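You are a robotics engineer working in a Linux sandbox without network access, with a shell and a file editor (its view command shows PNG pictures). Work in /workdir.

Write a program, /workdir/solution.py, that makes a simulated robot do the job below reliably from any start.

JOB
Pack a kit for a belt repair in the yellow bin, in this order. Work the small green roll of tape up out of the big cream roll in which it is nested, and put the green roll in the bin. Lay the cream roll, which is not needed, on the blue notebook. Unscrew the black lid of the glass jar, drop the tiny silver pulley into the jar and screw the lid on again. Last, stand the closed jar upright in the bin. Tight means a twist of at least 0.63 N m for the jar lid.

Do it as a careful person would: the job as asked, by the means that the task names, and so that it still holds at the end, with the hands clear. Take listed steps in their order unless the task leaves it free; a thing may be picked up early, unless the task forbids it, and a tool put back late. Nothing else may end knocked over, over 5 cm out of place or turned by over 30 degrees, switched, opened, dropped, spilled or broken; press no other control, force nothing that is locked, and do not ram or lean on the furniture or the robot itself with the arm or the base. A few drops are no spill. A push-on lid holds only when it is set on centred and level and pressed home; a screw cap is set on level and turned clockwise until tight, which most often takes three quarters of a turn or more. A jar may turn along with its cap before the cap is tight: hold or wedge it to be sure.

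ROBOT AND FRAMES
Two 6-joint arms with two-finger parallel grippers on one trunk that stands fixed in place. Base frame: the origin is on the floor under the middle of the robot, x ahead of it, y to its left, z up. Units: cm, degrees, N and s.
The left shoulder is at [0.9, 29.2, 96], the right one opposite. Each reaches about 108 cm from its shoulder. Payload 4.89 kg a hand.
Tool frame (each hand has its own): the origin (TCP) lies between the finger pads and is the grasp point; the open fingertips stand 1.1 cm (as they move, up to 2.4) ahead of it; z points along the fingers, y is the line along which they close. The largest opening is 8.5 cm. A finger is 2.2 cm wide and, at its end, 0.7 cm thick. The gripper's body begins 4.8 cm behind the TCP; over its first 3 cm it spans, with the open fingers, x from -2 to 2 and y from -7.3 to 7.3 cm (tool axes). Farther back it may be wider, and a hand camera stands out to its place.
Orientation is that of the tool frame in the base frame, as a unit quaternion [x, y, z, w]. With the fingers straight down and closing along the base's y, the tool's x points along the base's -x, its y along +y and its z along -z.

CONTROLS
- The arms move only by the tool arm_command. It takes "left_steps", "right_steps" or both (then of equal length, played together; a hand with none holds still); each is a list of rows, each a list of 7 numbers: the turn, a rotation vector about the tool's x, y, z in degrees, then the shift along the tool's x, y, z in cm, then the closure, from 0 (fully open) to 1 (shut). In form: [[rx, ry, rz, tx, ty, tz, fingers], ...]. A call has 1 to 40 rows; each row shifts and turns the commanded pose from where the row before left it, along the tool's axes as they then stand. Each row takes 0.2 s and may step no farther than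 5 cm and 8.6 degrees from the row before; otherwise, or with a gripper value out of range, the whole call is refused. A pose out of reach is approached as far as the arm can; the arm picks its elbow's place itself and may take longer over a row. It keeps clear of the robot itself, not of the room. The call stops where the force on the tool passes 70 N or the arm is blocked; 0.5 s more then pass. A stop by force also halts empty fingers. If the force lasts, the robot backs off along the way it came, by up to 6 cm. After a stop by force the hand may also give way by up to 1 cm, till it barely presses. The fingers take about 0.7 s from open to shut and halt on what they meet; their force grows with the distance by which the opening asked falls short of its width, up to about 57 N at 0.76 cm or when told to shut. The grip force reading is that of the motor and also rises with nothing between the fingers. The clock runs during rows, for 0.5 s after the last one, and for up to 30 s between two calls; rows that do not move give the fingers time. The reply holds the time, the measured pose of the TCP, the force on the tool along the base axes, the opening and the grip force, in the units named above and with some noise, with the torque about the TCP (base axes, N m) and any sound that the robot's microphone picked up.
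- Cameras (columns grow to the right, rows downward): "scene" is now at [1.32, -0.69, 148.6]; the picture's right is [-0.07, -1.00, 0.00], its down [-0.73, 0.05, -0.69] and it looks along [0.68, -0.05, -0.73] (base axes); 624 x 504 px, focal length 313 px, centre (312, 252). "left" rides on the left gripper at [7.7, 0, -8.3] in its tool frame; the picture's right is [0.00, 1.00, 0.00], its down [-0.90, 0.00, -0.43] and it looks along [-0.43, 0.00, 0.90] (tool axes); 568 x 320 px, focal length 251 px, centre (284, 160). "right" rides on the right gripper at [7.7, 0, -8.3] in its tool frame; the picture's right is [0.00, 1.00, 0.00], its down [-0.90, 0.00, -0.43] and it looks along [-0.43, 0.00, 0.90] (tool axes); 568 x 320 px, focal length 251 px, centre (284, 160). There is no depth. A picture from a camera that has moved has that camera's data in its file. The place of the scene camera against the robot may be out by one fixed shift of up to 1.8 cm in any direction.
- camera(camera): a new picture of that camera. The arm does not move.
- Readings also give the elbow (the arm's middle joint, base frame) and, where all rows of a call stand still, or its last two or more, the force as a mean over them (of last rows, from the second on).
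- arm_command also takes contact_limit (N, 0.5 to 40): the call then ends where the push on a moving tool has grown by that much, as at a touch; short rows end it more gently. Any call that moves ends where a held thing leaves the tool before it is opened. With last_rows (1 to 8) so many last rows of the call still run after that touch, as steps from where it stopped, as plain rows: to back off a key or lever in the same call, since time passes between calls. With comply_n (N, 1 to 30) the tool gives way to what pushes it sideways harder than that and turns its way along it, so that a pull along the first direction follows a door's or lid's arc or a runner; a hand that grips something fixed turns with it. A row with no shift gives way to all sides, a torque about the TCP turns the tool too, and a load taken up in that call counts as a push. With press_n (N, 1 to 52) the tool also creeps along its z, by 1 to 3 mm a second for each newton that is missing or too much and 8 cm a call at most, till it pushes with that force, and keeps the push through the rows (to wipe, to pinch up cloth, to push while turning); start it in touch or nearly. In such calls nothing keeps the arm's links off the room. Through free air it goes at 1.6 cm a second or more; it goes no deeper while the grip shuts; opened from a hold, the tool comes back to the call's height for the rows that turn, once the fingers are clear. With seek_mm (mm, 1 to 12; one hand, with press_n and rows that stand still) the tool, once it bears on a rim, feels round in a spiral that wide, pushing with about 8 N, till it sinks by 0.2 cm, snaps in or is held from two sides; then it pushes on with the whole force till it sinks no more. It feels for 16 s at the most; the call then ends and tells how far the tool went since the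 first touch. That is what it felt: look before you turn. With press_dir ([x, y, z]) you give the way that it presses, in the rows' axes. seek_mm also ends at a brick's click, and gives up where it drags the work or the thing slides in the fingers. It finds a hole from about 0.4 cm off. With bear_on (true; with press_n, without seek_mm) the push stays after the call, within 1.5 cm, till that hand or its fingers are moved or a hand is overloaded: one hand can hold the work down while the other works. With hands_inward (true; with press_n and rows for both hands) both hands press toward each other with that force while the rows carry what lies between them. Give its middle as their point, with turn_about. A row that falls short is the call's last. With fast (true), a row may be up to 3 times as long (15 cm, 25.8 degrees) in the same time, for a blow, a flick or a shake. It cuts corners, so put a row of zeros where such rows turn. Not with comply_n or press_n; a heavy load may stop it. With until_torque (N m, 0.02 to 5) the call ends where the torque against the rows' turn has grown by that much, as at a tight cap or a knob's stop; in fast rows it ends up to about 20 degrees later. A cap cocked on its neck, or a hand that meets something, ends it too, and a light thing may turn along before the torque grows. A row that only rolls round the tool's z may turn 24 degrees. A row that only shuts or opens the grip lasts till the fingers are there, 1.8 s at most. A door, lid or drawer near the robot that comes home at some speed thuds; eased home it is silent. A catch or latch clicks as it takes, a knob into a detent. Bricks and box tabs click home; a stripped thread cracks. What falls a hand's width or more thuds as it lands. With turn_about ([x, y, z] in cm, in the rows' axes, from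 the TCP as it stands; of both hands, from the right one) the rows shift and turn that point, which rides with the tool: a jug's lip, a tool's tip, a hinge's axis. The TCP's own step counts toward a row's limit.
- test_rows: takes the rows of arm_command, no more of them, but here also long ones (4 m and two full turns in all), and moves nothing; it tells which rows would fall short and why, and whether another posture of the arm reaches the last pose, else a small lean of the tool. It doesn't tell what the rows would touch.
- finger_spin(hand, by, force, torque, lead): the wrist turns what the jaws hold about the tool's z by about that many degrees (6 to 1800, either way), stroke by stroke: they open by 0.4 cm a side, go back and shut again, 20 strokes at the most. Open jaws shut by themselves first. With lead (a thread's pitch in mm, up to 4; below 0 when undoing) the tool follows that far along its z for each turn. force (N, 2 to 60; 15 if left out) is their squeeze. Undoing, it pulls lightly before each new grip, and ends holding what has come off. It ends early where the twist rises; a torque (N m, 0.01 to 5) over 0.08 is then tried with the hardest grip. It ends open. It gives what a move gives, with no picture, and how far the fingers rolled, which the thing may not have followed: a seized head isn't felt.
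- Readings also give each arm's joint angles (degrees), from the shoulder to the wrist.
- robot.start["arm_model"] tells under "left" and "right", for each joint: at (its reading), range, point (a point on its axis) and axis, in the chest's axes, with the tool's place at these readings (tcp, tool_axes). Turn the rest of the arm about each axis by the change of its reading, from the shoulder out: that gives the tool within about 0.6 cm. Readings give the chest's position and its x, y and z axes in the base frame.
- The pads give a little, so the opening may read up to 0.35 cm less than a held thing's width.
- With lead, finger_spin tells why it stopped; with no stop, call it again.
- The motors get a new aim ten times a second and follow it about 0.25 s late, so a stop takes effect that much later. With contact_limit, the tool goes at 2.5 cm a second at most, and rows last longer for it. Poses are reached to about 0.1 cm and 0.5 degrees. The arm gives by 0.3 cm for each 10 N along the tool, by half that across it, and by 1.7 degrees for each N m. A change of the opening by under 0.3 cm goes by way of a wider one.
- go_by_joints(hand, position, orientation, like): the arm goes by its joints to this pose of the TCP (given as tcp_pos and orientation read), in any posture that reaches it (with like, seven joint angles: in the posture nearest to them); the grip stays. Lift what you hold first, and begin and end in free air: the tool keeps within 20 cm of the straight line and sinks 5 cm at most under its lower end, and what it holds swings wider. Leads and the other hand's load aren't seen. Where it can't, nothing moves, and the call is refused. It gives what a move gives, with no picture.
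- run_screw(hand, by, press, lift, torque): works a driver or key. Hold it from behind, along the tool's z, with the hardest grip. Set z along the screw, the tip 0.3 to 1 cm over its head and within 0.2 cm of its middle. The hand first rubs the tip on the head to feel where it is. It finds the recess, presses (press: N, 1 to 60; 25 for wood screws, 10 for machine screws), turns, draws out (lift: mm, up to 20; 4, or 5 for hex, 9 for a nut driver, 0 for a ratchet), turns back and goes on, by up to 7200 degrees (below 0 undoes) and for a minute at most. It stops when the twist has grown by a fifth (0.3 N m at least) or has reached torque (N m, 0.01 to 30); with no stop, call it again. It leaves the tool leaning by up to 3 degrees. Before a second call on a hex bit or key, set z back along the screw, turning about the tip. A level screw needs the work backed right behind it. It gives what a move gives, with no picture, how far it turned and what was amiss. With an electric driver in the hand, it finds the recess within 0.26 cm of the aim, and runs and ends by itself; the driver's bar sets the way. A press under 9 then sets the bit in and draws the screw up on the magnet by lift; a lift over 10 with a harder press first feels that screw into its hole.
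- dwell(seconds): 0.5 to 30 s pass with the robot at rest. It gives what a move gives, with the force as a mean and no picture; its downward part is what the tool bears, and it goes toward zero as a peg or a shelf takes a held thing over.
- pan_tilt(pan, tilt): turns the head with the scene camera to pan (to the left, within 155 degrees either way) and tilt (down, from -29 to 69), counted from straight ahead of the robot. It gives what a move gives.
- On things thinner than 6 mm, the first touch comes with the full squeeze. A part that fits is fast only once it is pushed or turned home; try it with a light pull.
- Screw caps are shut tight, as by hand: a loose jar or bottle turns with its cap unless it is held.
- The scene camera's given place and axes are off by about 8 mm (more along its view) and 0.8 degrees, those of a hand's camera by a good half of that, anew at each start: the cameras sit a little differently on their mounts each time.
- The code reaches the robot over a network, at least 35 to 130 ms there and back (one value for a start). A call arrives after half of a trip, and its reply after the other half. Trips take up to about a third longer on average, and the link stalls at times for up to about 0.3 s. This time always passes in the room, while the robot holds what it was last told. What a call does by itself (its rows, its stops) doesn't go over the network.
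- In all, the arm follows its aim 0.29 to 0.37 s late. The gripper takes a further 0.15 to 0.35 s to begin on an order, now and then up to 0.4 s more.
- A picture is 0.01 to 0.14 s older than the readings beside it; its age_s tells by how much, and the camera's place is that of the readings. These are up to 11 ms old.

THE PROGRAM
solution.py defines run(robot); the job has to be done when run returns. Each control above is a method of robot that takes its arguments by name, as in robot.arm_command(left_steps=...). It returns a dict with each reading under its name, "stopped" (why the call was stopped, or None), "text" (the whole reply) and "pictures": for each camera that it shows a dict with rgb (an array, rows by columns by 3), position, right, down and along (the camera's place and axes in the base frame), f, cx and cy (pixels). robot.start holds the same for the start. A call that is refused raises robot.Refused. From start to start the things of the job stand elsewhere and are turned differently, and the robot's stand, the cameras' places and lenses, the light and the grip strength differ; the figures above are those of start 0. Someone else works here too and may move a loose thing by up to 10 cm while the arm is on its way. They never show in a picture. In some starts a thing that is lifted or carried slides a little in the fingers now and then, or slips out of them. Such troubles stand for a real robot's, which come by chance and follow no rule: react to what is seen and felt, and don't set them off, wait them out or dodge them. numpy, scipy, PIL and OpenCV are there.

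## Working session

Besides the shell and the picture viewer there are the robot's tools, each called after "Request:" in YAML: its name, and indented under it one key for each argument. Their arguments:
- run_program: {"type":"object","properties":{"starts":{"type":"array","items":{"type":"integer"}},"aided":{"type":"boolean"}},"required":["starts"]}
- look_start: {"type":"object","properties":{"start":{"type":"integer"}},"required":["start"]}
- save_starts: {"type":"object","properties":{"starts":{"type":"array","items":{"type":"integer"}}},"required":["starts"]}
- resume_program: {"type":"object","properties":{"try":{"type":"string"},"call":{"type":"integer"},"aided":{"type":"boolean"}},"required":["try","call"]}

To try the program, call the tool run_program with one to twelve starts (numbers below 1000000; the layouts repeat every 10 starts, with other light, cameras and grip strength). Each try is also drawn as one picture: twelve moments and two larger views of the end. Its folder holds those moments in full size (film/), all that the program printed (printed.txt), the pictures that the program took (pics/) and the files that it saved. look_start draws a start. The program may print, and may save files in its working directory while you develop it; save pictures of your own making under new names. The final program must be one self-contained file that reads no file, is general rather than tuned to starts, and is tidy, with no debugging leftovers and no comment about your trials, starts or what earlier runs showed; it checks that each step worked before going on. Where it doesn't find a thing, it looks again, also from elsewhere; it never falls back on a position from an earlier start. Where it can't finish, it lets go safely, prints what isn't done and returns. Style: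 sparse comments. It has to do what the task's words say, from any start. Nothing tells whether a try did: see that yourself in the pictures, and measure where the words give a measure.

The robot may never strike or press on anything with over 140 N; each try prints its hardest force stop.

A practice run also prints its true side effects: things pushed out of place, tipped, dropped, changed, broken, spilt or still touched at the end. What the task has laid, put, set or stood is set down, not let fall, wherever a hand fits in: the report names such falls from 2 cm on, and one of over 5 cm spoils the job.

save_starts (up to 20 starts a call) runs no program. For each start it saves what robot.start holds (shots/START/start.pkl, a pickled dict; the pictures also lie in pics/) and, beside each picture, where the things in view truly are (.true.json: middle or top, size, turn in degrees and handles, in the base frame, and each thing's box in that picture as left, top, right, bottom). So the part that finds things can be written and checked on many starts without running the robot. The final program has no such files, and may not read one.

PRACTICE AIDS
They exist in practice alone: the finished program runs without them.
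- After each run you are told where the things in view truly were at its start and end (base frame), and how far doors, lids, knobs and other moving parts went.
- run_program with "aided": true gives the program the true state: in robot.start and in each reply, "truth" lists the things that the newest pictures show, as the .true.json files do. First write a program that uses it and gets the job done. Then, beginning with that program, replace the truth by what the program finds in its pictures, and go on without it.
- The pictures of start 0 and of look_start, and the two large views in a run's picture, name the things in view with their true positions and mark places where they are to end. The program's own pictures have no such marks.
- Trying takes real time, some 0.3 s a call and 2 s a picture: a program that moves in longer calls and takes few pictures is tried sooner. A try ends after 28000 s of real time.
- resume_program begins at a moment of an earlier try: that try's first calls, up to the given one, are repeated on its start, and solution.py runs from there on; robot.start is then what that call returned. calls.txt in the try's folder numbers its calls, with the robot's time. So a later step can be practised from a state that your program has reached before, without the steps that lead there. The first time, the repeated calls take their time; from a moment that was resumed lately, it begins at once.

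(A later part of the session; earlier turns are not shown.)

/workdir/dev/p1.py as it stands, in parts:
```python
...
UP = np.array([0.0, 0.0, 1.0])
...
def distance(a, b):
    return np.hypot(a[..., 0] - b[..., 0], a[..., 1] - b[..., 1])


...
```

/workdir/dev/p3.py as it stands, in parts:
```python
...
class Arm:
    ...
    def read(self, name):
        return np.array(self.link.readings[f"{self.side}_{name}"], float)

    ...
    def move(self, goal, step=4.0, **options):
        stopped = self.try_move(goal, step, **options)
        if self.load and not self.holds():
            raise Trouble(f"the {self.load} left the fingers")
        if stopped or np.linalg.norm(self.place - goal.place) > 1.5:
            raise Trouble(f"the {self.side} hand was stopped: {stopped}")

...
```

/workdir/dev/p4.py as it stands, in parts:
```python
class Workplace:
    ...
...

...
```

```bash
        elif name == "cream":
            centre = find_ring(views, area, "pale", z, CREAM_CORE, RADIUS[name])
        elif name == "pulley":
            others = [self.outline(other) for other in self.at if other != name] + self.holder_blocks()[:3]
            views = [view.without(block.corners(0.5) for block in others) for view in views]
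            centre = find_ring(views, area, "shiny", z - 0.7, 0, RADIUS[name], least=0.35, step=0.1)
        else:
            mouth = name == "jar" and not self.lid_on
            z, radius = (ground + MOUTH_H, MOUTH_R) if mouth else (z, RADIUS["lid"])
            centre = point(area.mean(0), z) if close else find_outline(views, area, z, radius, smooth=not mouth)
            centre = None if centre is None else refine_circle(views, centre, radius, least=0.5 if close else 0.4)
        return None if centre is None else point(centre, ground)

    def note(self, name, views, near=None):
        foot = self.find(name, views, near)
        if foot is not None:
            self.at[name] = foot
        return foot is not None

    def plan(self, arms, spots, offsets, body, blocks, merit=0.0, yaws=range(0, 360, 10)):
        """The best arm, pose and offset that bring a point of the tool onto one of the spots; offsets pair
        that point with a lean."""
        best, spots = (-np.inf, None), np.atleast_2d(spots)
        for yaw, (offset, lean) in itertools.product(yaws, offsets):
            axes = attitude(yaw, lean)
            places = spots - axes @ offset
            room = clearance(places[:, None] + body @ axes.T, blocks)
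            for arm in arms:
                wrist, azimuth, stretch = arm.posture(places, axes)
                lifted_stretch = arm.posture(np.maximum(places, [-999, -999, CLEAR]), axes)[2]
                twist = wrap(yaw - azimuth)
                score = (room.clip(max=2) + merit - 0.15 * (lifted_stretch - 74).clip(0) - 0.002 * np.abs(twist)
                         - 0.02 * abs(lean) - 0.04 * (-arm.sign * wrist[:, 1]).clip(0))
                allowed = (room > 0.35) & (lifted_stretch < 80.5) & (np.abs(twist) < 160)
                allowed &= inside(wrist, self.top + [[-12, 2.5], [-4, -2.5]])
                k = np.where(allowed, score, -np.inf).argmax()
                if allowed[k] and score[k] > best[0]:
                    best = score[k], (arm, Pose(places[k], azimuth[k] + twist[k], lean), offset)
        return best[1]

    def plan_grip(self, arms, kind, foot=None):
        grip = GRIPS[kind]
        offsets = [(attitude(0, lean).T @ [0, aside, -grip.height - 1.1 * abs(np.sin(np.radians(lean)))], lean)
                   for lean in grip.leans for aside in {-grip.aside, grip.aside}]
        blocks = self.blocks(grip.thing, *["cream"] * (kind == "core"))
        return self.plan(arms, self.at[grip.thing] if foot is None else foot, offsets, hand_points(grip.opening), blocks)

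    def plan_load(self, arm, spots, merit=0.0, skip=(), yaws=range(0, 360, 10)):
        grip = GRIPS[arm.load]
        body = np.vstack([hand_points(max(grip.opening, arm.opening)), arm.load_points()])
        plan = self.plan([arm], spots, [(arm.foot_at, arm.held_lean)], body, self.blocks(grip.thing, *skip), merit, yaws)
        if plan is None:
            raise Trouble(f"no way to put down the {grip.thing}")
        return plan[1]

    def free_spots(self, name, near):
        spots = grid(self.top + [[RADIUS[name] + 2.5], [-RADIUS[name] - 2.5]], 1.5, MAT).reshape(-1, 3)
        blocks = [self.outline(other) for other in self.at if other != name] + self.holder_blocks()
        room = np.min([block.gap(spots) for block in blocks], 0) - RADIUS[name]
        open_air = np.min([block.gap(spots) for block in blocks if block.top > MAT + 5], 0, initial=11)
        merit = np.where(room > 0.8, room.clip(max=3) + 0.3 * open_air - 0.12 * distance(spots, near), -99)
        best = np.argsort(-merit)[:40]
        return spots[best], merit[best]

    def plan_hold(self, right, left):
        """Where the jar should stand, and from which direction the right hand should take hold of it."""
        jar, (front, side) = self.at["jar"], self.top[0]
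        spots = grid(np.array([[front + 6.5, side + 20], [front + 16, self.top[1][1] - 6]]), 1.5, MAT).reshape(-1, 3)
        spots = np.vstack([jar, spots]) if self.lid_on else jar[None]
        holder, self.holder = self.holder, None
        blocks = [block for block in self.blocks("jar") if block.top != MAT + 1.5]
        self.holder = holder
        shift = distance(spots, jar)
        merit = -0.03 * shift - (shift > 0) - 0.3 * (right.posture(spots + UP * 18, attitude(0))[2] - 76).clip(0)
        standing = np.min([self.outline(name).gap(spots) for name in self.at if name != "jar"], 0) - RADIUS["jar"]
        merit += np.where(shift > 0, np.where(standing > 1.5, standing.clip(max=5), -99), standing.clip(max=5)) / 2
        best = -50, None
        for direction in (20, 30, 40, 50, 60):
            axes, places = attitude(direction - 180, HOLD_LEAN), spots + UP * (HOLD_Z - MAT)
            wrist, azimuth, _ = right.posture(places, axes)
            body = np.vstack([hand_points(OPEN) - UP * back for back in (0, 3.5, 7)])
            room = clearance(places[:, None] + body @ axes.T, blocks)
            forearm = (wrist + UP * 10)[:, None] + heading(azimuth - 90)[:, None] * np.arange(0, 21, 4)[:, None]
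            room = np.minimum(room, clearance(forearm, blocks) - 6)
            score = merit + room.clip(max=2.5) - 0.02 * abs(direction - 35) - 0.15 * (24 - wrist[:, 0]).clip(0)
            if "pulley" in self.at:
                u, v, _ = ((self.at["pulley"] - spots) @ turn([0, 0, direction])).T
                score -= 1.5 * (((u < 7) & (np.abs(v) < 10.5)) | ((u < -8) & (v < 12)))
            score = np.where((room > 0.6) & (wrist[:, 0] < front - 4), score, -99)
            if score.max() > best[0]:
                best = score.max(), (spots[score.argmax()], direction)
        return best[1]


class Job:
    def __init__(self, robot):
        self.link = Link(robot)
        self.arms = self.left, self.right = Arm(self.link, "left"), Arm(self.link, "right")
        self.work, self.sideways = None, False

    # Looking

    def look(self, arm):
        view = View(self.link.picture(arm.side), arm.mount, arm.opening)
        bodies = [other.place + other.load_points() @ other.axes.T for other in self.arms if other.load]
        bodies += [other.place + hand_points(other.opening) @ other.axes.T
                   for other in self.arms if other.load and other is not arm]
        return view.without(bodies)

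    def look_down(self, arms, target, height=36, leans=(12, 22), yaws=range(0, 360, 30)):
        spots = grid(around(target, 18), 3, MAT + height).reshape(-1, 3)
        offsets = [(CAMERA_AT, lean) for lean in leans]
        plan = self.work.plan(arms, spots, offsets, hand_points(OPEN)[::4], self.work.blocks(),
                              -0.25 * distance(spots, target), yaws)
        if plan is None:
            raise Trouble("no place to look from")
        self.travel(*plan[:2])
        return self.look(plan[0])

    def free_arms(self):
        return [self.left] if self.sideways else list(self.arms)

    def locate(self, name, arms=None):
        """Finds a thing from above, where it was last seen or else anywhere, and notes what lies round it."""
        work, middle = self.work, self.work.top.mean(0)
        targets = [work.at[name]] * 2 if name in work.at else []
        targets += [point(middle + [x, y], MAT) for x, y in ((-8, 18), (10, 18), (10, 0), (-8, 0), (-8, -18), (10, -18))]
        for k, target in enumerate(targets):
            yaws = range(0, 360, 30) if k != 1 else (90, 120, 240, 270)
            views = [self.look_down(arms if arms and k < 2 else self.free_arms(), target, yaws=yaws)]
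            for other in ("bin", "notebook", "cream", "jar"):
                if other != name and not (other == "jar" and not work.lid_on):
                    self.glance(other, views)
            before = work.at.get(name, target)
            if work.note(name, views):
                if distance(before, work.at[name]) > 6:
                    work.note(name, [self.look_down(self.free_arms(), work.at[name])])
                return work.at[name]
        raise Trouble(f"the {name} is not in sight")

    def glance(self, name, views):
        """Renews a thing's place if it has clearly moved and these views show it whole."""
        work = self.work
        known = work.at.get(name), work.angle.get(name)
        if work.note(name, views) and known[0] is not None:
            corners = work.outline(name).corners(0)[None]
            shown = max(view.sample(corners, view.seen)[0].mean() for view in views)
            if shown < 0.75 or distance(known[0], work.at[name]) < 1.5:
                work.at[name], work.angle[name] = known

    def watch(self, name, arm):
        """Looks at a target past what the arm carries, with both cameras; tells how far it has moved."""
        other = self.left if arm is self.right else self.right
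        self.park(other, self.work.at[name])
        views, before = [self.look(arm), self.look(other)], self.work.at[name]
        if not self.work.note(name, views):
            raise Trouble(f"the {name} is not in sight")
        return distance(before, self.work.at[name])

    def survey(self):
        pictures = self.link.readings["pictures"]
        views = [View(pictures["scene"])] + [View(pictures[arm.side], opening=arm.opening) for arm in self.arms]
        for pan, tilt in ((0, 40), (20, 45), (-20, 45), (0, 55), (None, None)):
            top = find_worktop(views)
            if top is not None:
                break
            if pan is None:
                raise Trouble("the worktop is not in sight")
            self.link.call("pan_tilt", pan=pan, tilt=tilt)
            views = [View(self.link.picture("scene"))] + [self.look(arm) for arm in self.arms]
        self.work = Workplace(top)
        self.work.note("cream", views)

    def calibrate(self, arm):
        """Sees the cream roll from five sides to learn how the hand's camera really sits."""
        work = self.work
        cream = work.at["cream"] if "cream" in work.at else self.locate("cream")
        azimuth = bearing(cream - arm.base)
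        views, centres = [], []
        for twist, lean, height in ((-70, 12, 28), (-135, 25, 38), (-135, 8, 28), (70, 25, 29), (135, 12, 38)):
            views.append(self.look_down([arm], cream, height, [lean], [azimuth + twist]))
            if not work.note("cream", views[-1:]):
                del work.at["cream"]
                raise Trouble("the cream roll is not where it was")
            centres.append(work.at["cream"] + UP * HEIGHT["cream"])
        mount = fit_mount(views, centres)
        if mount is None:
            raise Trouble(f"the {arm.side} camera's views disagree")
        arm.mount = mount

    def take_stock(self):
        work, middle = self.work, self.work.top.mean(0)
        views = [self.look_down([arm], point(middle + [x, 14 * arm.sign], MAT), 40, yaws=(-20, 0, 20))
                 for arm, x in ((self.left, -12), (self.left, 6), (self.right, -10), (self.right, 6))]
        work.top = find_worktop(views) if find_worktop(views) is not None else work.top
        for name in ("bin", "notebook", "cream", "green", "jar", "pulley"):
            if not work.note(name, views):
                self.locate(name)

    # Moving

    def gate(self, arm, pose):
        """The same pose, moved in front of the worktop, clear of what stands beside it."""
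        wrist = pose.place - WRIST * attitude(pose.yaw, pose.lean)[:, 2]
        lane = np.clip(wrist[1], self.work.top[0][1] + 3, self.work.top[1][1] - 3)
        return pose._replace(place=pose.place + [0, lane - wrist[1], 0])

    def parking(self, arm, target=None):
        wrist = arm.base + [22, -5 * arm.sign, 64]
        yaw = bearing((point(self.work.top.mean(0), MAT) if target is None else target) - wrist)
        return Pose(wrist + WRIST * attitude(yaw, -10)[:, 2], yaw, -10)

    def park(self, arm, target=None):
        if arm.parked and target is None:
            return
        goal = self.parking(arm, target)
        if not arm.parked:
            arm.rise(CLEAR)
            arm.move(self.gate(arm, goal))
        arm.move(goal)
        arm.parked = True

    def travel(self, arm, goal):
        """Moves an empty hand over everything to a pose at least as high."""
        for other in self.free_arms():
            if other is not arm:
                self.park(other)
        if arm.parked:
            arm.parked = False
            arm.move(self.gate(arm, arm.pose))
        arm.rise(CLEAR + 4 * self.sideways)
        arm.move(goal._replace(place=np.maximum(goal.place, [-999, -999, CLEAR + 4 * self.sideways])))

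    def carry(self, arm, goal, least=1.2):
        """Brings the load over the goal, no higher on the way than it has to be."""
        blocks = self.work.blocks(GRIPS[arm.load].thing)
        body = np.vstack([hand_points(arm.opening), arm.load_points()])
        route, heights = arm.route(goal._replace(place=point(goal.place, arm.place[2])), 1.5), []
        for pose, axes in route:
            points = point(pose.place, 0) + body @ axes.T
            tops = [np.where(block.gap(points) < 1.5, block.top, MAT) for block in blocks if block.top < 120]
            heights.append((np.max(tops, 0) + least - points[:, 2]).max())
        heights = np.maximum(heights, goal.place[2] + least)
        split = max(np.argmax(heights > heights.max() - 3) - 1, 0)
        for first, last in ((0, split), (split, len(route))) if split > 5 else ((0, len(route)),):
            arm.rise(heights[first:last].max(), 2.5)
            end = route[last - 1][0]
            arm.move(end._replace(place=point(end.place, max(arm.place[2], heights[first:last].max()))), 2.5)

    def reach_for(self, kind, arms):
        """Brings a hand round a thing, after a last look at it from just above."""
        work, grip = self.work, GRIPS[kind]
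        for _ in range(3):
            plan = work.plan_grip(arms, kind)
            if plan is None:
                raise Trouble(f"no way to take the {grip.thing}")
            arm, pose, offset = plan
            self.travel(arm, lifted(pose, 7))
            before = work.at[grip.thing]
            if work.note(grip.thing, [self.look(arm)], before):
                break
            if distance(before, self.locate(grip.thing, [arm])) < 0.3:
                self.travel(arm, lifted(pose, 7))
                break
        else:
            raise Trouble(f"the {grip.thing} keeps moving")
        pose = pose._replace(place=pose.place + work.at[grip.thing] - before)
        arm.loose, arm.foot_at, arm.held_lean = grip.opening, offset, pose.lean
        if grip.opening < OPEN:
            arm.fingers(grip.opening)
        arm.feel_to(lifted(pose, 2.5))
        arm.settle(lifted(pose, 2.5))
        arm.move(pose, 0.3, contact_limit=6)
        return arm

    def take(self, kind, arms):
        arm = self.reach_for(kind, arms)
        arm.fingers(GRIPS[kind].squeeze)
        arm.load = kind
        if not arm.holds():
            raise Trouble(f"the fingers missed the {GRIPS[kind].thing}")
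        return arm

    def set_down(self, arm, goal):
        name = GRIPS[arm.load].thing
        if arm.touch_down(goal) > 1.2:
            raise Trouble(f"something is under the {name}")
        foot = arm.place + arm.axes @ arm.foot_at
        self.work.at[name] = point(foot, self.work.ground(foot))
        self.withdraw(arm)

    def withdraw(self, arm):
        arm.let_go()
        arm.rise(max(CLEAR, arm.place[2] + 3), 2.5)
        if arm.loose < OPEN:
            arm.loose = OPEN
            arm.fingers(OPEN)

    def put_aside(self, arm, near):
        goal = self.work.plan_load(arm, *self.work.free_spots(GRIPS[arm.load].thing, near), yaws=range(0, 360, 20))
        self.carry(arm, goal)
        self.set_down(arm, goal)

    def deliver(self, arm, target, aim):
        """Carries the load to the bin or the notebook and sets it down where that is by then."""
        for _ in range(3):
            self.carry(arm, aim())
            if self.watch(target, arm) < 1.5:
                goal = aim(yaws=[arm.pose.yaw + d for d in (-4, -2, 0, 2, 4)])
                self.carry(arm, goal)
                return self.set_down(arm, goal)
        raise Trouble(f"the {target} keeps moving")

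    def put_in_bin(self, arm, lengthwise):
        work = self.work

        def aim(yaws=None):
            places = lattice(lengthwise, np.arange(-2, 2.1, 0.5), (BIN_FLOOR,))
            spots = work.at["bin"] + places @ turn([0, 0, work.angle["bin"]]).T
            merit = 0.15 * np.abs(places[:, 0]) * (arm.load == "green") - 0.1 * np.abs(places[:, 1])
            return work.plan_load(arm, spots, merit, yaws=yaws or work.angle["bin"] + np.arange(0, 360, 30))

        self.deliver(arm, "bin", aim)

    def hold_jar(self):
        work, left, right = self.work, self.left, self.right
        self.locate("jar", [left])
        plan = work.plan_hold(right, left)
        if plan is None:
            raise Trouble("no way to hold the jar")
        spot, direction = plan
        if distance(spot, work.at["jar"]) > 0:
            arm = self.take("jar", self.arms)
            goal = work.plan_load(arm, spot)
            self.carry(arm, goal)
            self.set_down(arm, goal)
        self.park(left)
        self.park(right)
        back = -7.5 * heading(direction)
        pose = Pose(point(work.at["jar"] + back, HOLD_Z), direction - 180, HOLD_LEAN)
        right.parked, self.sideways = False, True
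        right.swing(lifted(pose, 26), SIDEWAYS_JOINTS)
        right.move(lifted(pose, 12))
        before = work.at["jar"]
        if distance(before, self.locate("jar", [left])) > 1.5:
            raise Trouble("the jar has been moved")
        work.note("jar", [self.look_down([left], work.at["jar"] - [5, 0, 0], 29, [5], (-20, 0, 20))], work.at["jar"])
        pose = pose._replace(place=point(work.at["jar"], HOLD_Z))
        work.holder = pose
        for share in (1, 0.75):
            right.feel_to(pose._replace(place=pose.place + share * back))
        right.settle(pose._replace(place=pose.place + 0.75 * back))
        right.move(pose, 0.4, contact_limit=4)
        right.fingers(0)
        if not 7.4 < right.opening < 8.15:
            raise Trouble("the fingers missed the jar")
        self.holding = True

    def release_jar(self):
        if not self.sideways:
            return
        right, self.holding = self.right, False
        self.park(self.left)
        right.fingers(OPEN)
        if right.place[2] < HOLD_Z + 3:
            right.move(right.pose._replace(place=right.place + 7.5 * heading(right.pose.yaw)), 1.5)
        right.rise(HOLD_Z + 26)
        right.swing(self.parking(right), right.upright_joints)
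        right.parked, self.sideways, self.work.holder = True, False, None

    holding = False

    # The steps of the job

    def pack_green(self):
        work = self.work
        green = self.locate("green", [self.right])
        if distance(green, work.at["cream"]) < 4 or not work.plan_grip([self.right], "green"):
            arm = self.take("core", self.arms)
            self.put_aside(arm, point(work.top.mean(0) - [10, 0], MAT))
            if distance(self.locate("green", [self.right]), work.at["cream"]) < 4:
                raise Trouble("the green roll is still nested")
        self.put_in_bin(self.take("green", [self.right]), (-7, -6.5, -6, -5.5, 5.5, 6))
        self.check_in_bin("green")

    def check_in_bin(self, name):
        work = self.work
        views = [self.look_down([self.right], work.at["bin"])]
        if not (work.note("bin", views) and work.note(name, views) and work.lies_on("bin", work.at[name])):
            raise Trouble(f"the {name} is not seen in the bin")

    def lay_cream(self):
        work = self.work
        self.locate("cream")
        arms = [arm for arm in self.arms if work.plan_grip([arm], "cream", work.at["notebook"] + UP)]
        arm = self.take("cream", arms)

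        def aim(yaws=range(0, 360, 10)):
            return work.plan_load(arm, work.at["notebook"] + UP * HEIGHT["notebook"], skip=["notebook"], yaws=yaws)

        self.deliver(arm, "notebook", aim)
        views = [self.look_down([arm], work.at["cream"])]
        if work.note("cream", views):
            points = circle(point(work.at["cream"], MAT + HEIGHT["notebook"]), np.array([[1.5], [2.2], [2.9]]))
            if plan_view(views, "blue", points)[0].mean() > 0.6:
                return
        raise Trouble("the cream roll does not lie on the notebook")

    def open_jar(self):
        work, left = self.work, self.left
        if not work.lid_on:
            return self.locate("lid", [left])
        if not self.holding:
            self.release_jar()
            self.hold_jar()
        self.reach_for("jar", [left])
        for _ in range(3):
            stopped = self.link.call("finger_spin", hand="left", by=-720, force=45, torque=2.5, lead=-3)
            if stopped:
                break
        if "come off" not in (stopped or ""):
            raise Trouble(f"the lid has not come off: {stopped}")
        left.fingers(0)
        left.load, left.foot_at = "lid", left.axes.T @ (-UP * GRIPS["lid"].height)
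        work.lid_on = False
        left.rise(left.place[2] + 2, 1.0)
        self.put_aside(left, work.at["jar"])

    def drop_pulley(self):
        work = self.work
        if not work.plan_grip(self.free_arms(), "pulley"):
            self.release_jar()
        self.locate("pulley")
        arm = self.take("pulley", self.free_arms())
        goal = work.plan_load(arm, point(work.at["jar"], MAT + MOUTH_H - 3), skip=["jar"])
        self.carry(arm, goal)
        self.look(arm)
        arm.feel_to(goal, 4)
        arm.loose = 2.3
        self.withdraw(arm)
        del work.at["pulley"]
        self.look_down([arm], work.at["jar"], 30)

    def close_jar(self):
        work, left = self.work, self.left
        if not self.holding:
            self.release_jar()
            self.hold_jar()
        self.locate("lid", [left])
        self.take("lid", [left])
        goal = work.plan_load(left, point(work.at["jar"], LID_SEAT), skip=["jar"])
        self.carry(left, goal)
        self.look(left)
        left.settle(goal._replace(place=point(goal.place, left.place[2])))
        left.touch_down(goal)
        left.load, work.lid_on = None, True
        del work.at["lid"]
        self.link.call("finger_spin", hand="left", by=720, force=45, torque=0.9, lead=3)
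        left.fingers(0)
        left.play([[0, 0, 1.5, 0, 0, 0]] * 20, until_torque=0.9)
        self.withdraw(left)
        self.look(self.right)

    def pack_jar(self):
        self.release_jar()
        self.locate("jar", [self.right])
        self.put_in_bin(self.take("jar", [self.right]), np.arange(-6, 6.1, 1))
        self.check_in_bin("jar")

    def recover(self):
        """Sets down what is still held and lifts the hands clear."""
        for arm in self.free_arms():
            if arm.load and arm.holds():
                self.put_aside(arm, arm.place)
            elif not arm.parked:
                self.withdraw(arm)

    def attempt(self, step, tries=4):
        for left in reversed(range(tries)):
            try:
                return step()
            except Trouble as trouble:
                print(f"Trouble: {trouble}")
                if self.work:
                    self.recover()
                if not left:
                    raise


def run(robot):
    job = Job(robot)
    steps = [("find the worktop", job.survey),
             ("check the right camera", lambda: job.calibrate(job.right)),
             ("check the left camera", lambda: job.calibrate(job.left)),
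             ("find the things", job.take_stock),
             ("put the green roll in the bin", job.pack_green),
             ("lay the cream roll on the notebook", job.lay_cream),
             ("unscrew the lid", job.open_jar),
             ("drop the pulley into the jar", job.drop_pulley),
             ("screw the lid on", job.close_jar),
             ("stand the jar in the bin", job.pack_jar)]
    try:
        while steps:
            job.attempt(steps[0][1])
            del steps[0]
    except Trouble:
        print("Not done: " + "; ".join(name for name, _ in steps))
    if job.work:
        job.release_jar()
        for arm in job.arms:
            job.park(arm)
E
python3 - <<'E'
s=open('/workdir/dev/p1.py').read()
s=s.replace('''UP = np.array([0.0, 0.0, 1.0])

Pose = namedtuple("Pose", "place yaw lean")
''','''UP = np.array([0.0, 0.0, 1.0])
CLEAR = 113.0
HOLD_Z, HOLD_LEAN, SIDEWAYS_JOINTS = 102.0, 86.0, (45, 10, 0, 110, 35, -105, 0)
LID_SEAT = MAT + 9.35

Pose = namedtuple("Pose", "place yaw lean")
Grip = namedtuple("Grip", "thing opening squeeze widths aside height leans")
GRIPS = {
    "core": Grip("green", 0.0, 1.8, (0.3, 2.0), 0.0, 2.9, (0,)),
    "green": Grip("green", 3.0, 0.0, (1.1, 2.3), 2.05, 2.55, (12,)),
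    "cream": Grip("cream", 4.0, 0.0, (1.4, 2.6), 4.65, 2.65, (0, -10, 10)),
    "pulley": Grip("pulley", 3.5, 0.0, (0.7, 2.2), 0.0, 2.6, (0, -8, 8)),
    "lid": Grip("lid", OPEN, 0.0, (6.3, 7.1), 0.0, 1.9, (0,)),
    "jar": Grip("jar", OPEN, 0.0, (6.3, 7.1), 0.0, 10.4, (0,)),
}
''')
s=s.replace('''def tip_ahead(''','''def lifted(pose, height):
    return pose._replace(place=pose.place + UP * height)


def tip_ahead(''')
open('/workdir/dev/p1.py','w').write(s)
E
cat > dbg.py <<'E'


# ---- development logging
import pickle as _pk, sys as _sys, traceback as _tb
np.set_printoptions(precision=2, suppress=True, linewidth=200)
_log = open('log.txt', 'w'); _T = {}; _N = [0]; _shots = []
_NAMES = dict(green='insulating tape', cream='masking tape', jar='wash jar', lid='jar lid', pulley='belt pulley', bin='parts bin', notebook='notebook')
def _say(*a): print(*a, file=_log, flush=True)
def _where(): return '>'.join(f.name for f in _tb.extract_stack()[:-2] if f.filename.endswith('solution.py') and f.name not in ('run', 'attempt', '<lambda>', 'play', 'try_move', '<listcomp>'))
_call = Link.call
def _c(self, name, **k):
    _N[0] += 1
    try: r = _call(self, name, **k)
    except Trouble as e: _say(_N[0], _where(), 'REFUSED', e); raise
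    R = self.readings; s = k.get('hand') or ('left' if 'left_steps' in k else 'right')
    _T.update({t['name']: t for t in R.get('truth', [])})
    extra = {q: v for q, v in R.items() if q not in self.robot.start and 'allow' not in q and 'mean' not in q and q != 'truth'}
    _say(_N[0], '%.0fs' % R['clock'], _where(), s[0], np.array(R[s + '_tcp_pos']), 'F', R[s + '_ft_force'], 'T', R[s + '_wrist_torque'], 'w', R[s + '_opening'], 'g', R[s + '_finger_force'], r or '', extra or '', R['text'][:600] if name == 'finger_spin' else '')
    return r
Link.call = _c
def _p(self, camera):
    _N[0] += 1; r = self.robot.camera(camera=camera); _T.update({t['name']: t for t in r.get('truth', [])})
    _say(_N[0], _where(), 'PIC', camera); return r['pictures'][camera]
Link.picture = _p
_look = Job.look
def _l(self, arm):
    v = _look(self, arm)
    _shots.append(dict(n=_N[0], side=arm.side, where=_where(), mount=arm.mount, opening=arm.opening, T=dict(_T), at=dict(self.work.at) if self.work else {}, angle=dict(self.work.angle) if self.work else {}, load=arm.load, foot_at=arm.foot_at, place=arm.place, axes=arm.axes, top=self.work and self.work.top))
    _pk.dump(_shots, open('shots.pkl', 'wb')); return v
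Job.look = _l
_find = Workplace.find
def _f(self, name, views, near=None):
    r = _find(self, name, views, near); t = _T.get(_NAMES[name])
    _say('      find', name, 'near' if near is not None else '', r, '' if r is None or not t else 'err %s%s' % (r[:2] - t['centre'][:2], ' !!!' if distance(r, np.array(t['centre'])) > 1 else ''), t['centre'] if t and r is None else '')
    return r
Workplace.find = _f
_init = Trouble.__init__
def _ti(self, *a): _init(self, *a); _say('TROUBLE', *a)
Trouble.__init__ = _ti
E
cat > build.sh <<'E'
#!/bin/sh
cd /workdir/dev
if [ "$1" = final ]; then cat p1.py p2.py p3.py p4.py > ../solution.py; else cat p1.py p2.py p3.py p4.py dbg.py > ../solution.py; fi
python3 -m py_compile ../solution.py && rm -rf ../__pycache__ && wc -l ../solution.py
E
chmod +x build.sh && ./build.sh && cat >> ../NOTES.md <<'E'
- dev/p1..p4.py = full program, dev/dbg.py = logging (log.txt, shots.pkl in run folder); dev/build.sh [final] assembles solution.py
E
```

```text
1152 ../solution.py
```

Request:
run_program:
  starts: [31,32]
  aided: true

```text
start 31: the program ran to its end; ended at 242 s after 106 calls; force stops 0; side effects: none; picture: runs/010_start31/film.png
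truly, at the start (base frame, cm): insulating tape middle [52.0, 1.3, 96.9], turned 180.0 degrees; parts bin middle [60.8, -23.1, 102.2], turned -170.0 degrees; masking tape middle [52.0, 1.3, 97.2], turned 180.0 degrees; notebook middle [69.9, 4.9, 96.6], turned -28.0 degrees; wash jar middle [46.2, 15.3, 100.9], turned -47.0 degrees; belt pulley middle [69.2, 20.4, 96.8], turned -27.0 degrees; motor bin top [60.8, -23.1, 96.4], turned -170.0 degrees; jar lid middle [46.2, 15.3, 105.4], turned -47.0 degrees; top tool chest drawer middle [51.7, -10.0, 87.2], slid to 0.0 (shut 0.0, open 37.5)
truly, at the end (base frame, cm): insulating tape middle [59.8, -15.9, 97.3], turned -1.0 degrees; parts bin middle [60.8, -23.1, 102.2], turned -170.0 degrees; masking tape middle [52.0, 1.3, 97.2], turned 180.0 degrees; notebook middle [69.9, 4.9, 96.6], turned -28.0 degrees; wash jar middle [46.2, 15.3, 100.9], turned -47.0 degrees; belt pulley middle [69.2, 20.4, 96.8], turned -27.0 degrees; jar lid middle [46.2, 15.3, 105.4], turned -47.0 degrees
truly, parts that move: top tool chest drawer slides from 0 (shut) to 375 (open) mm: 0 at the start, 0 to 0 on the way, 0 at the end; second tool chest drawer slides from 0 (shut) to 375 (open) mm: 0 at the start, 0 to 0 on the way, 0 at the end; third tool chest drawer slides from 0 (shut) to 375 (open) mm: 0 at the start, 0 to 0 on the way, 0 at the end; fourth tool chest drawer slides from 0 (shut) to 375 (open) mm: 0 at the start, 0 to 0 on the way, 0 at the end
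Trouble: no way to take the cream
Trouble: no way to take the cream
Trouble: no way to take the cream
Trouble: no way to take the cream
Not done: lay the cream roll on the notebook; unscrew the lid; drop the pulley into the jar; screw the lid on; stand the jar in the bin

start 32: the program ran to its end; ended at 167 s after 76 calls; force stops 0; side effects: none; picture: runs/010_start32/film.png
truly, at the start (base frame, cm): insulating tape middle [48.5, -9.9, 96.9], turned -180.0 degrees; parts bin middle [57.0, -23.8, 102.2], turned -90.0 degrees; masking tape middle [53.7, -0.8, 97.2], turned -180.0 degrees; notebook middle [71.7, 8.8, 96.6], turned -163.0 degrees; wash jar middle [65.9, 28.0, 100.9], turned -73.0 degrees; belt pulley middle [42.0, -14.7, 96.8], turned 26.0 degrees; motor bin top [57.0, -23.8, 96.4], turned -90.0 degrees; jar lid middle [65.9, 28.0, 105.4], turned -73.0 degrees
truly, at the end (base frame, cm): insulating tape middle [50.3, -23.4, 97.3], turned 45.0 degrees; parts bin middle [57.0, -23.9, 102.2], turned -90.0 degrees; masking tape middle [53.7, -0.8, 97.2], turned -180.0 degrees; notebook middle [71.7, 8.8, 96.6], turned -163.0 degrees; wash jar middle [65.9, 28.0, 100.9], turned -73.0 degrees; belt pulley middle [42.0, -14.7, 96.8], turned 26.0 degrees; motor bin top [57.0, -23.9, 96.4], turned -90.0 degrees
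truly, parts that move: top tool chest drawer slides from 0 (shut) to 375 (open) mm: 0 at the start, 0 to 0 on the way, 0 at the end; second tool chest drawer slides from 0 (shut) to 375 (open) mm: 0 at the start, 0 to 0 on the way, 0 at the end; third tool chest drawer slides from 0 (shut) to 375 (open) mm: 0 at the start, 0 to 0 on the way, 0 at the end; fourth tool chest drawer slides from 0 (shut) to 375 (open) mm: 0 at the start, 0 to 0 on the way, 0 at the end
Trouble: no way to take the cream
Trouble: no way to take the cream
Trouble: no way to take the cream
Trouble: no way to take the cream
Not done: lay the cream roll on the notebook; unscrew the lid; drop the pulley into the jar; screw the lid on; stand the jar in the bin
```

```bash
cd /workdir && cut -c1-230 runs/010_start31/log.txt | sed -n 30,150p
```

```text
      find cream  [51.8   1.55 96.  ] err [-0.2   0.25] 
22 52s calibrate>look_down>travel>move l [ 55.18   2.54 114.12] F [-0.6, -1.2, -0.6] T [0.0, -0.06, 0.02] w 8.52 g 0.1   
23 calibrate>look_down>_l>look PIC left
      find cream  [52.25  1.4  96.  ] err [0.25 0.1 ] 
24 56s calibrate>look_down>travel>move l [ 51.7    6.78 124.32] F [0.9, -0.5, 0.9] T [0.01, -0.01, -0.02] w 8.52 g 0.0   
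25 calibrate>look_down>_l>look PIC left
      find cream  [52.1   1.55 96.  ] err [0.1  0.25] 
26 60s take_stock>look_down>travel>move l [ 54.79   6.47 126.31] F [0.3, -0.2, 0.6] T [-0.02, 0.01, 0.0] w 8.52 g 0.0   
27 take_stock>look_down>_l>look PIC left
28 62s take_stock>look_down>travel>move l [ 63.71  12.44 126.26] F [-1.0, 0.0, -0.8] T [-0.03, -0.05, -0.03] w 8.52 g 0.1   
29 take_stock>look_down>_l>look PIC left
30 66s take_stock>look_down>travel>park>move l [ 30.5   18.   136.39] F [0.2, 1.4, 0.5] T [0.0, -0.02, 0.01] w 8.52 g 0.0   
31 68s take_stock>look_down>travel>park>move l [ 30.44  33.54 136.17] F [-0.3, 0.4, 0.5] T [-0.03, 0.02, 0.0] w 8.52 g 0.0   
32 70s take_stock>look_down>travel>move r [ 31.21 -34.44 136.17] F [-0.1, 0.4, -0.1] T [0.01, -0.02, 0.01] w 8.5 g 0.1   
33 74s take_stock>look_down>travel>move r [ 57.16 -23.6  126.27] F [0.1, -0.6, 0.4] T [0.01, 0.02, 0.02] w 8.5 g 0.0   
34 take_stock>look_down>_l>look PIC right
35 76s take_stock>look_down>travel>move r [ 66.74 -25.52 126.29] F [-0.4, 0.1, 0.6] T [-0.01, -0.02, 0.01] w 8.5 g 0.0   
36 take_stock>look_down>_l>look PIC right
      find bin  [ 60.84 -23.21  96.  ] err [ 0.04 -0.11] 
      find notebook  [70.34  4.69 96.  ] err [ 0.44 -0.21] 
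      find cream  [51.95  1.4  96.  ] err [-0.05  0.1 ] 
      find green  [52.1  1.4 96. ] err [0.1 0.1] 
      find jar  [46.08 15.43 96.  ] err [-0.12  0.13] 
      find pulley  [69.3 20.8 96. ] err [0.1 0.4] 
37 84s pack_green>locate>look_down>travel>move r [ 55.02  -3.72 122.29] F [-0.1, 0.2, -0.2] T [-0.02, 0.01, -0.02] w 8.5 g 0.0   
38 pack_green>locate>look_down>_l>look PIC right
      find bin  [ 61.87 -23.47  96.  ] err [ 1.07 -0.37] !!! 
      find notebook  [70.44  4.67 96.  ] err [ 0.54 -0.23] 
      find cream  [52.1  1.4 96. ] err [0.1 0.1] 
      find jar  None  [46.2, 15.3, 100.9]
      find green  [52.1  1.4 96. ] err [0.1 0.1] 
39 89s pack_green>take>reach_for>travel>park>move r [ 31.33 -34.35 135.95] F [-0.3, 0.2, 0.0] T [0.01, -0.01, -0.04] w 8.5 g 0.0   
40 91s pack_green>take>reach_for>travel>park>move r [ 31.25 -34.45 136.17] F [-0.1, -0.2, 0.8] T [0.02, 0.0, 0.03] w 8.5 g 0.0   
41 93s pack_green>take>reach_for>travel>move l [ 30.53  17.73 136.13] F [1.0, 0.4, -0.4] T [0.0, -0.02, -0.02] w 8.52 g 0.0   
42 96s pack_green>take>reach_for>travel>move l [ 51.85   1.35 112.96] F [0.2, 0.1, 0.4] T [0.04, 0.02, 0.01] w 8.52 g 0.0   
43 pack_green>take>reach_for>_l>look PIC left
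      find green near [51.9   1.45 96.  ] err [-0.1   0.15] 
44 98s pack_green>take>reach_for>fingers l [ 51.83   1.35 112.96] F [-0.4, 0.5, 0.5] T [-0.02, 0.0, 0.0] w 0.0 g 39.8   
45 104s pack_green>take>reach_for>feel_to>move l [ 52.04   1.56 101.42] F [-0.4, -0.1, 0.5] T [0.0, 0.02, -0.01] w 0.0 g 39.5   
46 106s pack_green>take>reach_for>settle>move l [ 51.83   1.41 101.35] F [-1.0, 0.1, 0.0] T [-0.04, 0.0, 0.01] w 0.0 g 40.3   
47 108s pack_green>take>reach_for>settle>move l [ 51.93   1.5  101.35] F [0.1, 0.2, -0.2] T [0.01, 0.0, 0.01] w 0.0 g 40.3   
48 111s pack_green>take>reach_for>move l [51.86  1.42 98.88] F [0.1, 0.4, -0.4] T [0.01, 0.03, 0.01] w 0.0 g 40.0   
49 112s pack_green>take>fingers l [51.87  1.37 98.93] F [-0.7, -0.1, 1.8] T [0.01, -0.02, -0.02] w 1.84 g 0.1   
50 115s pack_green>put_aside>carry>rise>move l [ 51.87   1.38 102.54] F [-0.1, -0.1, 0.1] T [-0.02, -0.02, 0.03] w 1.84 g 0.0   
51 117s pack_green>put_aside>carry>move l [ 45.41  -8.31 102.66] F [0.2, 1.2, 0.1] T [-0.02, 0.0, 0.0] w 1.84 g 0.0   
52 120s pack_green>put_aside>set_down>touch_down l [45.4  -8.26 99.88] F [0.1, -0.7, -0.3] T [-0.01, 0.0, 0.01] w 1.84 g 0.0   
53 122s pack_green>put_aside>set_down>touch_down l [45.39 -8.26 98.94] F [0.5, 0.1, -0.2] T [-0.02, -0.04, 0.02] w 1.84 g 0.0 stopped in row 12 (left hand): the force on the tool changed by as much as was asked; the commanded pose
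54 124s pack_green>put_aside>set_down>withdraw>let_go>fingers l [45.35 -8.26 98.96] F [0.6, -0.7, 0.1] T [-0.02, 0.04, 0.0] w 0.0 g 42.7   
55 127s pack_green>put_aside>set_down>withdraw>rise>move l [ 45.45  -8.27 112.89] F [-0.5, -0.7, -0.7] T [0.0, 0.01, 0.02] w 0.0 g 42.6   
56 128s pack_green>put_aside>set_down>withdraw>fingers l [ 45.48  -8.25 112.89] F [-0.2, 0.1, 0.0] T [-0.02, 0.01, 0.01] w 8.49 g 0.1   
57 132s pack_green>locate>look_down>travel>park>move l [ 30.39  17.64 136.21] F [0.7, 1.0, 0.0] T [-0.04, 0.01, 0.0] w 8.49 g 0.0   
58 135s pack_green>locate>look_down>travel>park>move l [ 30.46  33.45 136.12] F [-0.1, 0.5, 0.2] T [0.02, 0.01, -0.02] w 8.49 g 0.1   
59 136s pack_green>locate>look_down>travel>move r [ 31.25 -34.46 136.17] F [-0.4, 0.9, 1.3] T [0.02, -0.02, 0.02] w 8.5 g 0.0   
60 140s pack_green>locate>look_down>travel>move r [ 50.45  -5.42 122.22] F [0.1, 0.1, -0.1] T [0.01, 0.0, -0.01] w 8.5 g 0.1   
61 pack_green>locate>look_down>_l>look PIC right
      find bin  [ 60.98 -24.03  96.  ] err [ 0.18 -0.93] 
      find notebook  [70.56  4.6  96.  ] err [ 0.66 -0.3 ] 
      find cream  [52.1  1.4 96. ] err [0.1 0.1] 
      find jar  [46.16 15.43 96.  ] err [-0.04  0.13] 
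      find green  [45.5  -8.35 96.  ] err [ 0.1  -0.05] 
62 143s pack_green>take>reach_for>travel>move r [ 44.39  -6.53 113.04] F [0.1, 0.3, 0.2] T [0.01, 0.01, 0.0] w 8.5 g 0.1   
63 pack_green>take>reach_for>_l>look PIC right
      find green near [45.45 -8.3  96.  ] err [ 0.05 -0.  ] 
64 145s pack_green>take>reach_for>fingers r [ 44.42  -6.52 113.04] F [-0.1, 0.6, 0.1] T [0.02, -0.04, 0.01] w 3.06 g 0.0   
65 151s pack_green>take>reach_for>feel_to>move r [ 44.4   -6.45 101.39] F [0.1, -1.0, 0.5] T [0.03, -0.02, -0.01] w 3.06 g 0.1   
66 153s pack_green>take>reach_for>settle>move r [ 44.47  -6.58 101.18] F [0.4, 0.3, -0.8] T [0.04, 0.01, 0.02] w 3.06 g 0.1   
67 154s pack_green>take>reach_for>settle>move r [ 44.37  -6.58 101.31] F [0.3, 0.0, 0.2] T [0.03, 0.0, 0.02] w 3.06 g 0.0   
68 156s pack_green>take>reach_for>settle>move r [ 44.49  -6.5  101.3 ] F [-0.6, -0.3, -0.1] T [0.01, 0.01, 0.03] w 3.06 g 0.1   
69 159s pack_green>take>reach_for>move r [44.42 -6.47 98.74] F [0.5, 0.4, -1.1] T [-0.01, -0.01, 0.03] w 3.06 g 0.1   
70 161s pack_green>take>fingers r [44.42 -6.47 98.75] F [0.3, 0.3, 0.0] T [0.01, 0.0, 0.02] w 1.67 g 52.7   
71 163s pack_green>put_in_bin>deliver>carry>rise>move r [ 44.44  -6.52 102.85] F [0.2, 0.9, -0.1] T [0.02, -0.01, 0.01] w 1.67 g 52.9   
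72 167s pack_green>put_in_bin>deliver>carry>move r [ 48.99  -8.07 102.89] F [1.0, 0.0, 0.1] T [0.06, -0.02, -0.03] w 1.67 g 52.9   
73 169s pack_green>put_in_bin>deliver>carry>rise>move r [ 49.07  -8.03 112.54] F [0.2, 0.2, -1.3] T [0.02, -0.02, 0.0] w 1.67 g 52.6   
74 173s pack_green>put_in_bin>deliver>carry>move r [ 60.81 -17.98 112.49] F [0.1, -0.4, -0.7] T [-0.02, 0.03, -0.03] w 1.67 g 53.0   
75 175s pack_green>put_in_bin>deliver>watch>park>move l [ 29.98  33.27 136.23] F [0.9, 0.3, 0.2] T [0.01, -0.02, 0.01] w 8.49 g 0.1   
76 pack_green>put_in_bin>deliver>watch>_l>look PIC right
77 pack_green>put_in_bin>deliver>watch>_l>look PIC left
      find bin  [ 60.88 -23.08  96.  ] err [0.08 0.02] 
78 178s pack_green>put_in_bin>deliver>carry>move r [ 61.03 -17.65 112.58] F [-0.8, 0.1, 0.3] T [0.0, -0.02, -0.02] w 1.67 g 53.0   
79 184s pack_green>put_in_bin>deliver>set_down>touch_down r [ 61.04 -17.68 100.1 ] F [0.0, 0.6, 0.5] T [-0.01, 0.01, 0.01] w 1.67 g 52.8   
80 187s pack_green>put_in_bin>deliver>set_down>touch_down r [ 61.14 -17.72  99.18] F [-0.4, -0.6, -0.1] T [-0.01, -0.04, 0.03] w 1.67 g 52.7 stopped in row 13 (right hand): the force on the tool changed by as much as was asked; th
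81 188s pack_green>put_in_bin>deliver>set_down>withdraw>let_go>fingers r [ 61.14 -17.72  99.18] F [0.0, 0.0, 0.0] T [-0.03, -0.01, -0.02] w 3.02 g 0.1   
82 191s pack_green>put_in_bin>deliver>set_down>withdraw>rise>move r [ 61.08 -17.71 112.92] F [0.4, 0.6, -0.1] T [0.0, 0.03, 0.01] w 3.02 g 0.1   
83 193s pack_green>put_in_bin>deliver>set_down>withdraw>fingers r [ 61.09 -17.7  112.92] F [0.2, 0.2, 0.5] T [0.02, -0.03, 0.02] w 8.48 g 0.0   
84 197s pack_green>check_in_bin>look_down>travel>move r [ 63.89 -28.2  122.38] F [0.3, -0.4, -0.5] T [0.02, 0.02, -0.03] w 8.48 g 0.1   
85 pack_green>check_in_bin>look_down>_l>look PIC right
      find bin  [ 60.86 -23.17  96.  ] err [ 0.06 -0.07] 
      find green  [ 60.  -15.9  96.4] err [ 0.2 -0. ] 
86 202s lay_cream>locate>look_down>travel>park>move r [ 31.3  -34.22 136.11] F [-0.4, 1.0, 0.2] T [0.02, -0.01, 0.02] w 8.48 g 0.1   
87 204s lay_cream>locate>look_down>travel>park>move r [ 31.19 -34.44 136.19] F [-0.1, -0.2, -0.9] T [-0.02, -0.01, 0.02] w 8.48 g 0.1   
88 206s lay_cream>locate>look_down>travel>move l [ 30.01  17.36 136.2 ] F [0.7, -0.7, 0.3] T [-0.01, 0.0, 0.01] w 8.49 g 0.0   
89 211s lay_cream>locate>look_down>travel>move l [ 54.79   6.5  122.28] F [0.3, 0.4, -0.8] T [0.03, 0.0, 0.0] w 8.49 g 0.1   
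90 lay_cream>locate>look_down>_l>look PIC left
      find bin  None  [60.8, -23.1, 102.2]
      find notebook  [70.47  4.55 96.  ] err [ 0.57 -0.35] 
      find jar  [46.12 15.35 96.  ] err [-0.08  0.05] 
      find cream  [51.95  1.4  96.  ] err [-0.05  0.1 ] 
TROUBLE no way to take the cream
91 213s recover>withdraw>let_go>fingers l [ 54.78   6.51 122.28] F [-0.6, 0.1, -0.3] T [-0.01, -0.01, 0.03] w 8.49 g 0.0   
92 215s recover>withdraw>rise>move l [ 54.78   6.49 125.15] F [0.7, -0.2, -0.1] T [0.01, -0.04, 0.0] w 8.49 g 0.1   
93 217s lay_cream>locate>look_down>travel>move l [ 54.84   6.35 122.38] F [-0.6, 0.2, -0.2] T [0.01, 0.01, 0.0] w 8.46 g 0.0   
94 lay_cream>locate>look_down>_l>look PIC left
      find bin  [ 58.46 -22.26  96.  ] err [-2.34  0.84] !!! 
      find notebook  [70.39  4.6  96.  ] err [ 0.49 -0.3 ] 
      find jar  [46.12 15.38 96.  ] err [-0.08  0.08] 
      find cream  [51.95  1.4  96.  ] err [-0.05  0.1 ] 
TROUBLE no way to take the cream
95 220s recover>withdraw>let_go>fingers l [ 54.84   6.35 122.38] F [-0.2, 0.2, -1.3] T [0.02, 0.0, 0.0] w 8.52 g 0.1   
96 222s recover>withdraw>rise>move l [ 54.85   6.47 125.46] F [-0.5, -0.4, -1.3] T [-0.02, 0.02, 0.01] w 8.52 g 0.0   
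97 224s lay_cream>locate>look_down>travel>move l [ 54.87   6.27 122.33] F [0.3, 0.7, 0.3] T [0.0, 0.01, 0.02] w 8.52 g 0.0   
98 lay_cream>locate>look_down>_l>look PIC left
      find bin  None  [60.8, -23.1, 102.2]
      find notebook  [70.47  4.55 96.  ] err [ 0.57 -0.35] 
      find jar  [46.15 15.4  96.  ] err [-0.05  0.1 ] 
      find cream  [51.95  1.4  96.  ] err [-0.05  0.1 ] 
TROUBLE no way to take the cream
99 227s recover>withdraw>let_go>fingers l [ 54.87   6.27 122.33] F [0.9, 0.1, -0.3] T [0.03, 0.01, 0.01] w 8.52 g 0.0   
100 229s recover>withdraw>rise>move l [ 54.89   6.37 125.23] F [-0.9, 0.0, 0.2] T [-0.02, -0.02, -0.01] w 8.52 g 0.0   
101 231s lay_cream>locate>look_down>travel>move l [ 54.88   6.37 122.4 ] F [0.1, -0.2, 1.4] T [0.0, 0.0, -0.01] w 8.52 g 0.0   
102 lay_cream>locate>look_down>_l>look PIC left
      find bin  None  [60.8, -23.1, 102.2]
```

```bash
cd /workdir/dev && python3 - <<'E'
s=open('p4.py').read()
s=s.replace('''work.plan_grip([arm], "cream", work.at["notebook"] + UP)]''','''work.plan_grip([arm], "cream", work.at["notebook"] + 3 * UP)]''')
s=s.replace('''- 0.02 * abs(lean) - 0.04 * (-arm.sign * wrist[:, 1]).clip(0))''','''- 0.02 * abs(lean) - 0.04 * (-arm.sign * wrist[:, 1]).clip(0) - 0.6 * arm.parked)''')
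open('p4.py','w').write(s)
s=open('p3.py').read()
s=s.replace('''        for _ in range(3):
            if distance(self.place, goal.place) > 0.06:
                self.move(goal, 1.0)
''','''        for _ in range(3):
            if distance(self.place, goal.place) > 0.08:
                self.move(goal._replace(place=goal.place + 0.3 * (self.place - goal.place)), 1.0)
''')
open('p3.py','w').write(s)
E
./build.sh
```

```text
1152 ../solution.py
```

Request:
run_program:
  starts: [31,32]
  aided: true

```text
start 31: the program ran to its end; ended at 355 s after 153 calls; force stops 0; side effects: none; picture: runs/011_start31/film.png
truly, at the start (base frame, cm): insulating tape middle [52.0, 1.3, 96.9], turned 180.0 degrees; parts bin middle [60.8, -23.1, 102.2], turned -170.0 degrees; masking tape middle [52.0, 1.3, 97.2], turned 180.0 degrees; notebook middle [69.9, 4.9, 96.6], turned -28.0 degrees; wash jar middle [46.2, 15.3, 100.9], turned -47.0 degrees; belt pulley middle [69.2, 20.4, 96.8], turned -27.0 degrees; motor bin top [60.8, -23.1, 96.4], turned -170.0 degrees; jar lid middle [46.2, 15.3, 105.4], turned -47.0 degrees; top tool chest drawer middle [51.7, -10.0, 87.2], slid to 0.0 (shut 0.0, open 37.5)
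truly, at the end (base frame, cm): insulating tape middle [59.9, -15.9, 97.3], turned -23.0 degrees; parts bin middle [60.8, -23.1, 102.2], turned -170.0 degrees; masking tape middle [53.9, 1.8, 97.2], turned 138.0 degrees; notebook middle [69.9, 4.9, 96.6], turned -28.0 degrees; wash jar middle [46.2, 15.3, 100.9], turned -47.0 degrees; belt pulley middle [69.2, 20.4, 96.8], turned -27.0 degrees; motor bin top [60.8, -23.1, 96.4], turned -170.0 degrees; jar lid middle [46.2, 15.3, 105.4], turned -47.0 degrees
truly, parts that move: top tool chest drawer slides from 0 (shut) to 375 (open) mm: 0 at the start, 0 to 0 on the way, 0 at the end; second tool chest drawer slides from 0 (shut) to 375 (open) mm: 0 at the start, 0 to 0 on the way, 0 at the end; third tool chest drawer slides from 0 (shut) to 375 (open) mm: 0 at the start, 0 to 0 on the way, 0 at the end; fourth tool chest drawer slides from 0 (shut) to 375 (open) mm: 0 at the start, 0 to 0 on the way, 0 at the end
Trouble: the notebook is not in sight
Trouble: the notebook is not in sight
Trouble: the notebook is not in sight
Trouble: the notebook is not in sight
Not done: lay the cream roll on the notebook; unscrew the lid; drop the pulley into the jar; screw the lid on; stand the jar in the bin

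start 32: the program ran to its end; ended at 345 s after 149 calls; force stops 0; side effects: none; picture: runs/011_start32/film.png
truly, at the start (base frame, cm): insulating tape middle [48.5, -9.9, 96.9], turned -180.0 degrees; parts bin middle [57.0, -23.8, 102.2], turned -90.0 degrees; masking tape middle [53.7, -0.8, 97.2], turned -180.0 degrees; notebook middle [71.7, 8.8, 96.6], turned -163.0 degrees; wash jar middle [65.9, 28.0, 100.9], turned -73.0 degrees; belt pulley middle [42.0, -14.7, 96.8], turned 26.0 degrees; motor bin top [57.0, -23.8, 96.4], turned -90.0 degrees; jar lid middle [65.9, 28.0, 105.4], turned -73.0 degrees
truly, at the end (base frame, cm): insulating tape middle [50.3, -23.5, 97.3], turned 44.0 degrees; parts bin middle [57.0, -23.9, 102.2], turned -90.0 degrees; masking tape middle [60.0, -0.1, 97.2], turned -173.0 degrees; notebook middle [71.7, 8.8, 96.6], turned -163.0 degrees; wash jar middle [65.9, 28.0, 100.9], turned -73.0 degrees; belt pulley middle [42.0, -14.7, 96.8], turned 26.0 degrees; motor bin top [57.0, -23.9, 96.4], turned -90.0 degrees
truly, parts that move: top tool chest drawer slides from 0 (shut) to 375 (open) mm: 0 at the start, 0 to 0 on the way, 0 at the end; second tool chest drawer slides from 0 (shut) to 375 (open) mm: 0 at the start, 0 to 0 on the way, 0 at the end; third tool chest drawer slides from 0 (shut) to 375 (open) mm: 0 at the start, 0 to 0 on the way, 0 at the end; fourth tool chest drawer slides from 0 (shut) to 375 (open) mm: 0 at the start, 0 to 0 on the way, 0 at the end
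Trouble: the right hand was stopped: stopped in row 9 (right hand): the force on the tool changed by as much as was asked; the commanded pose now lies on the row's line, as far along as the tool got
Trouble: the notebook is not in sight
Trouble: the notebook is not in sight
Trouble: the notebook is not in sight
Trouble: the notebook is not in sight
Not done: lay the cream roll on the notebook; unscrew the lid; drop the pulley into the jar; screw the lid on; stand the jar in the bin
```

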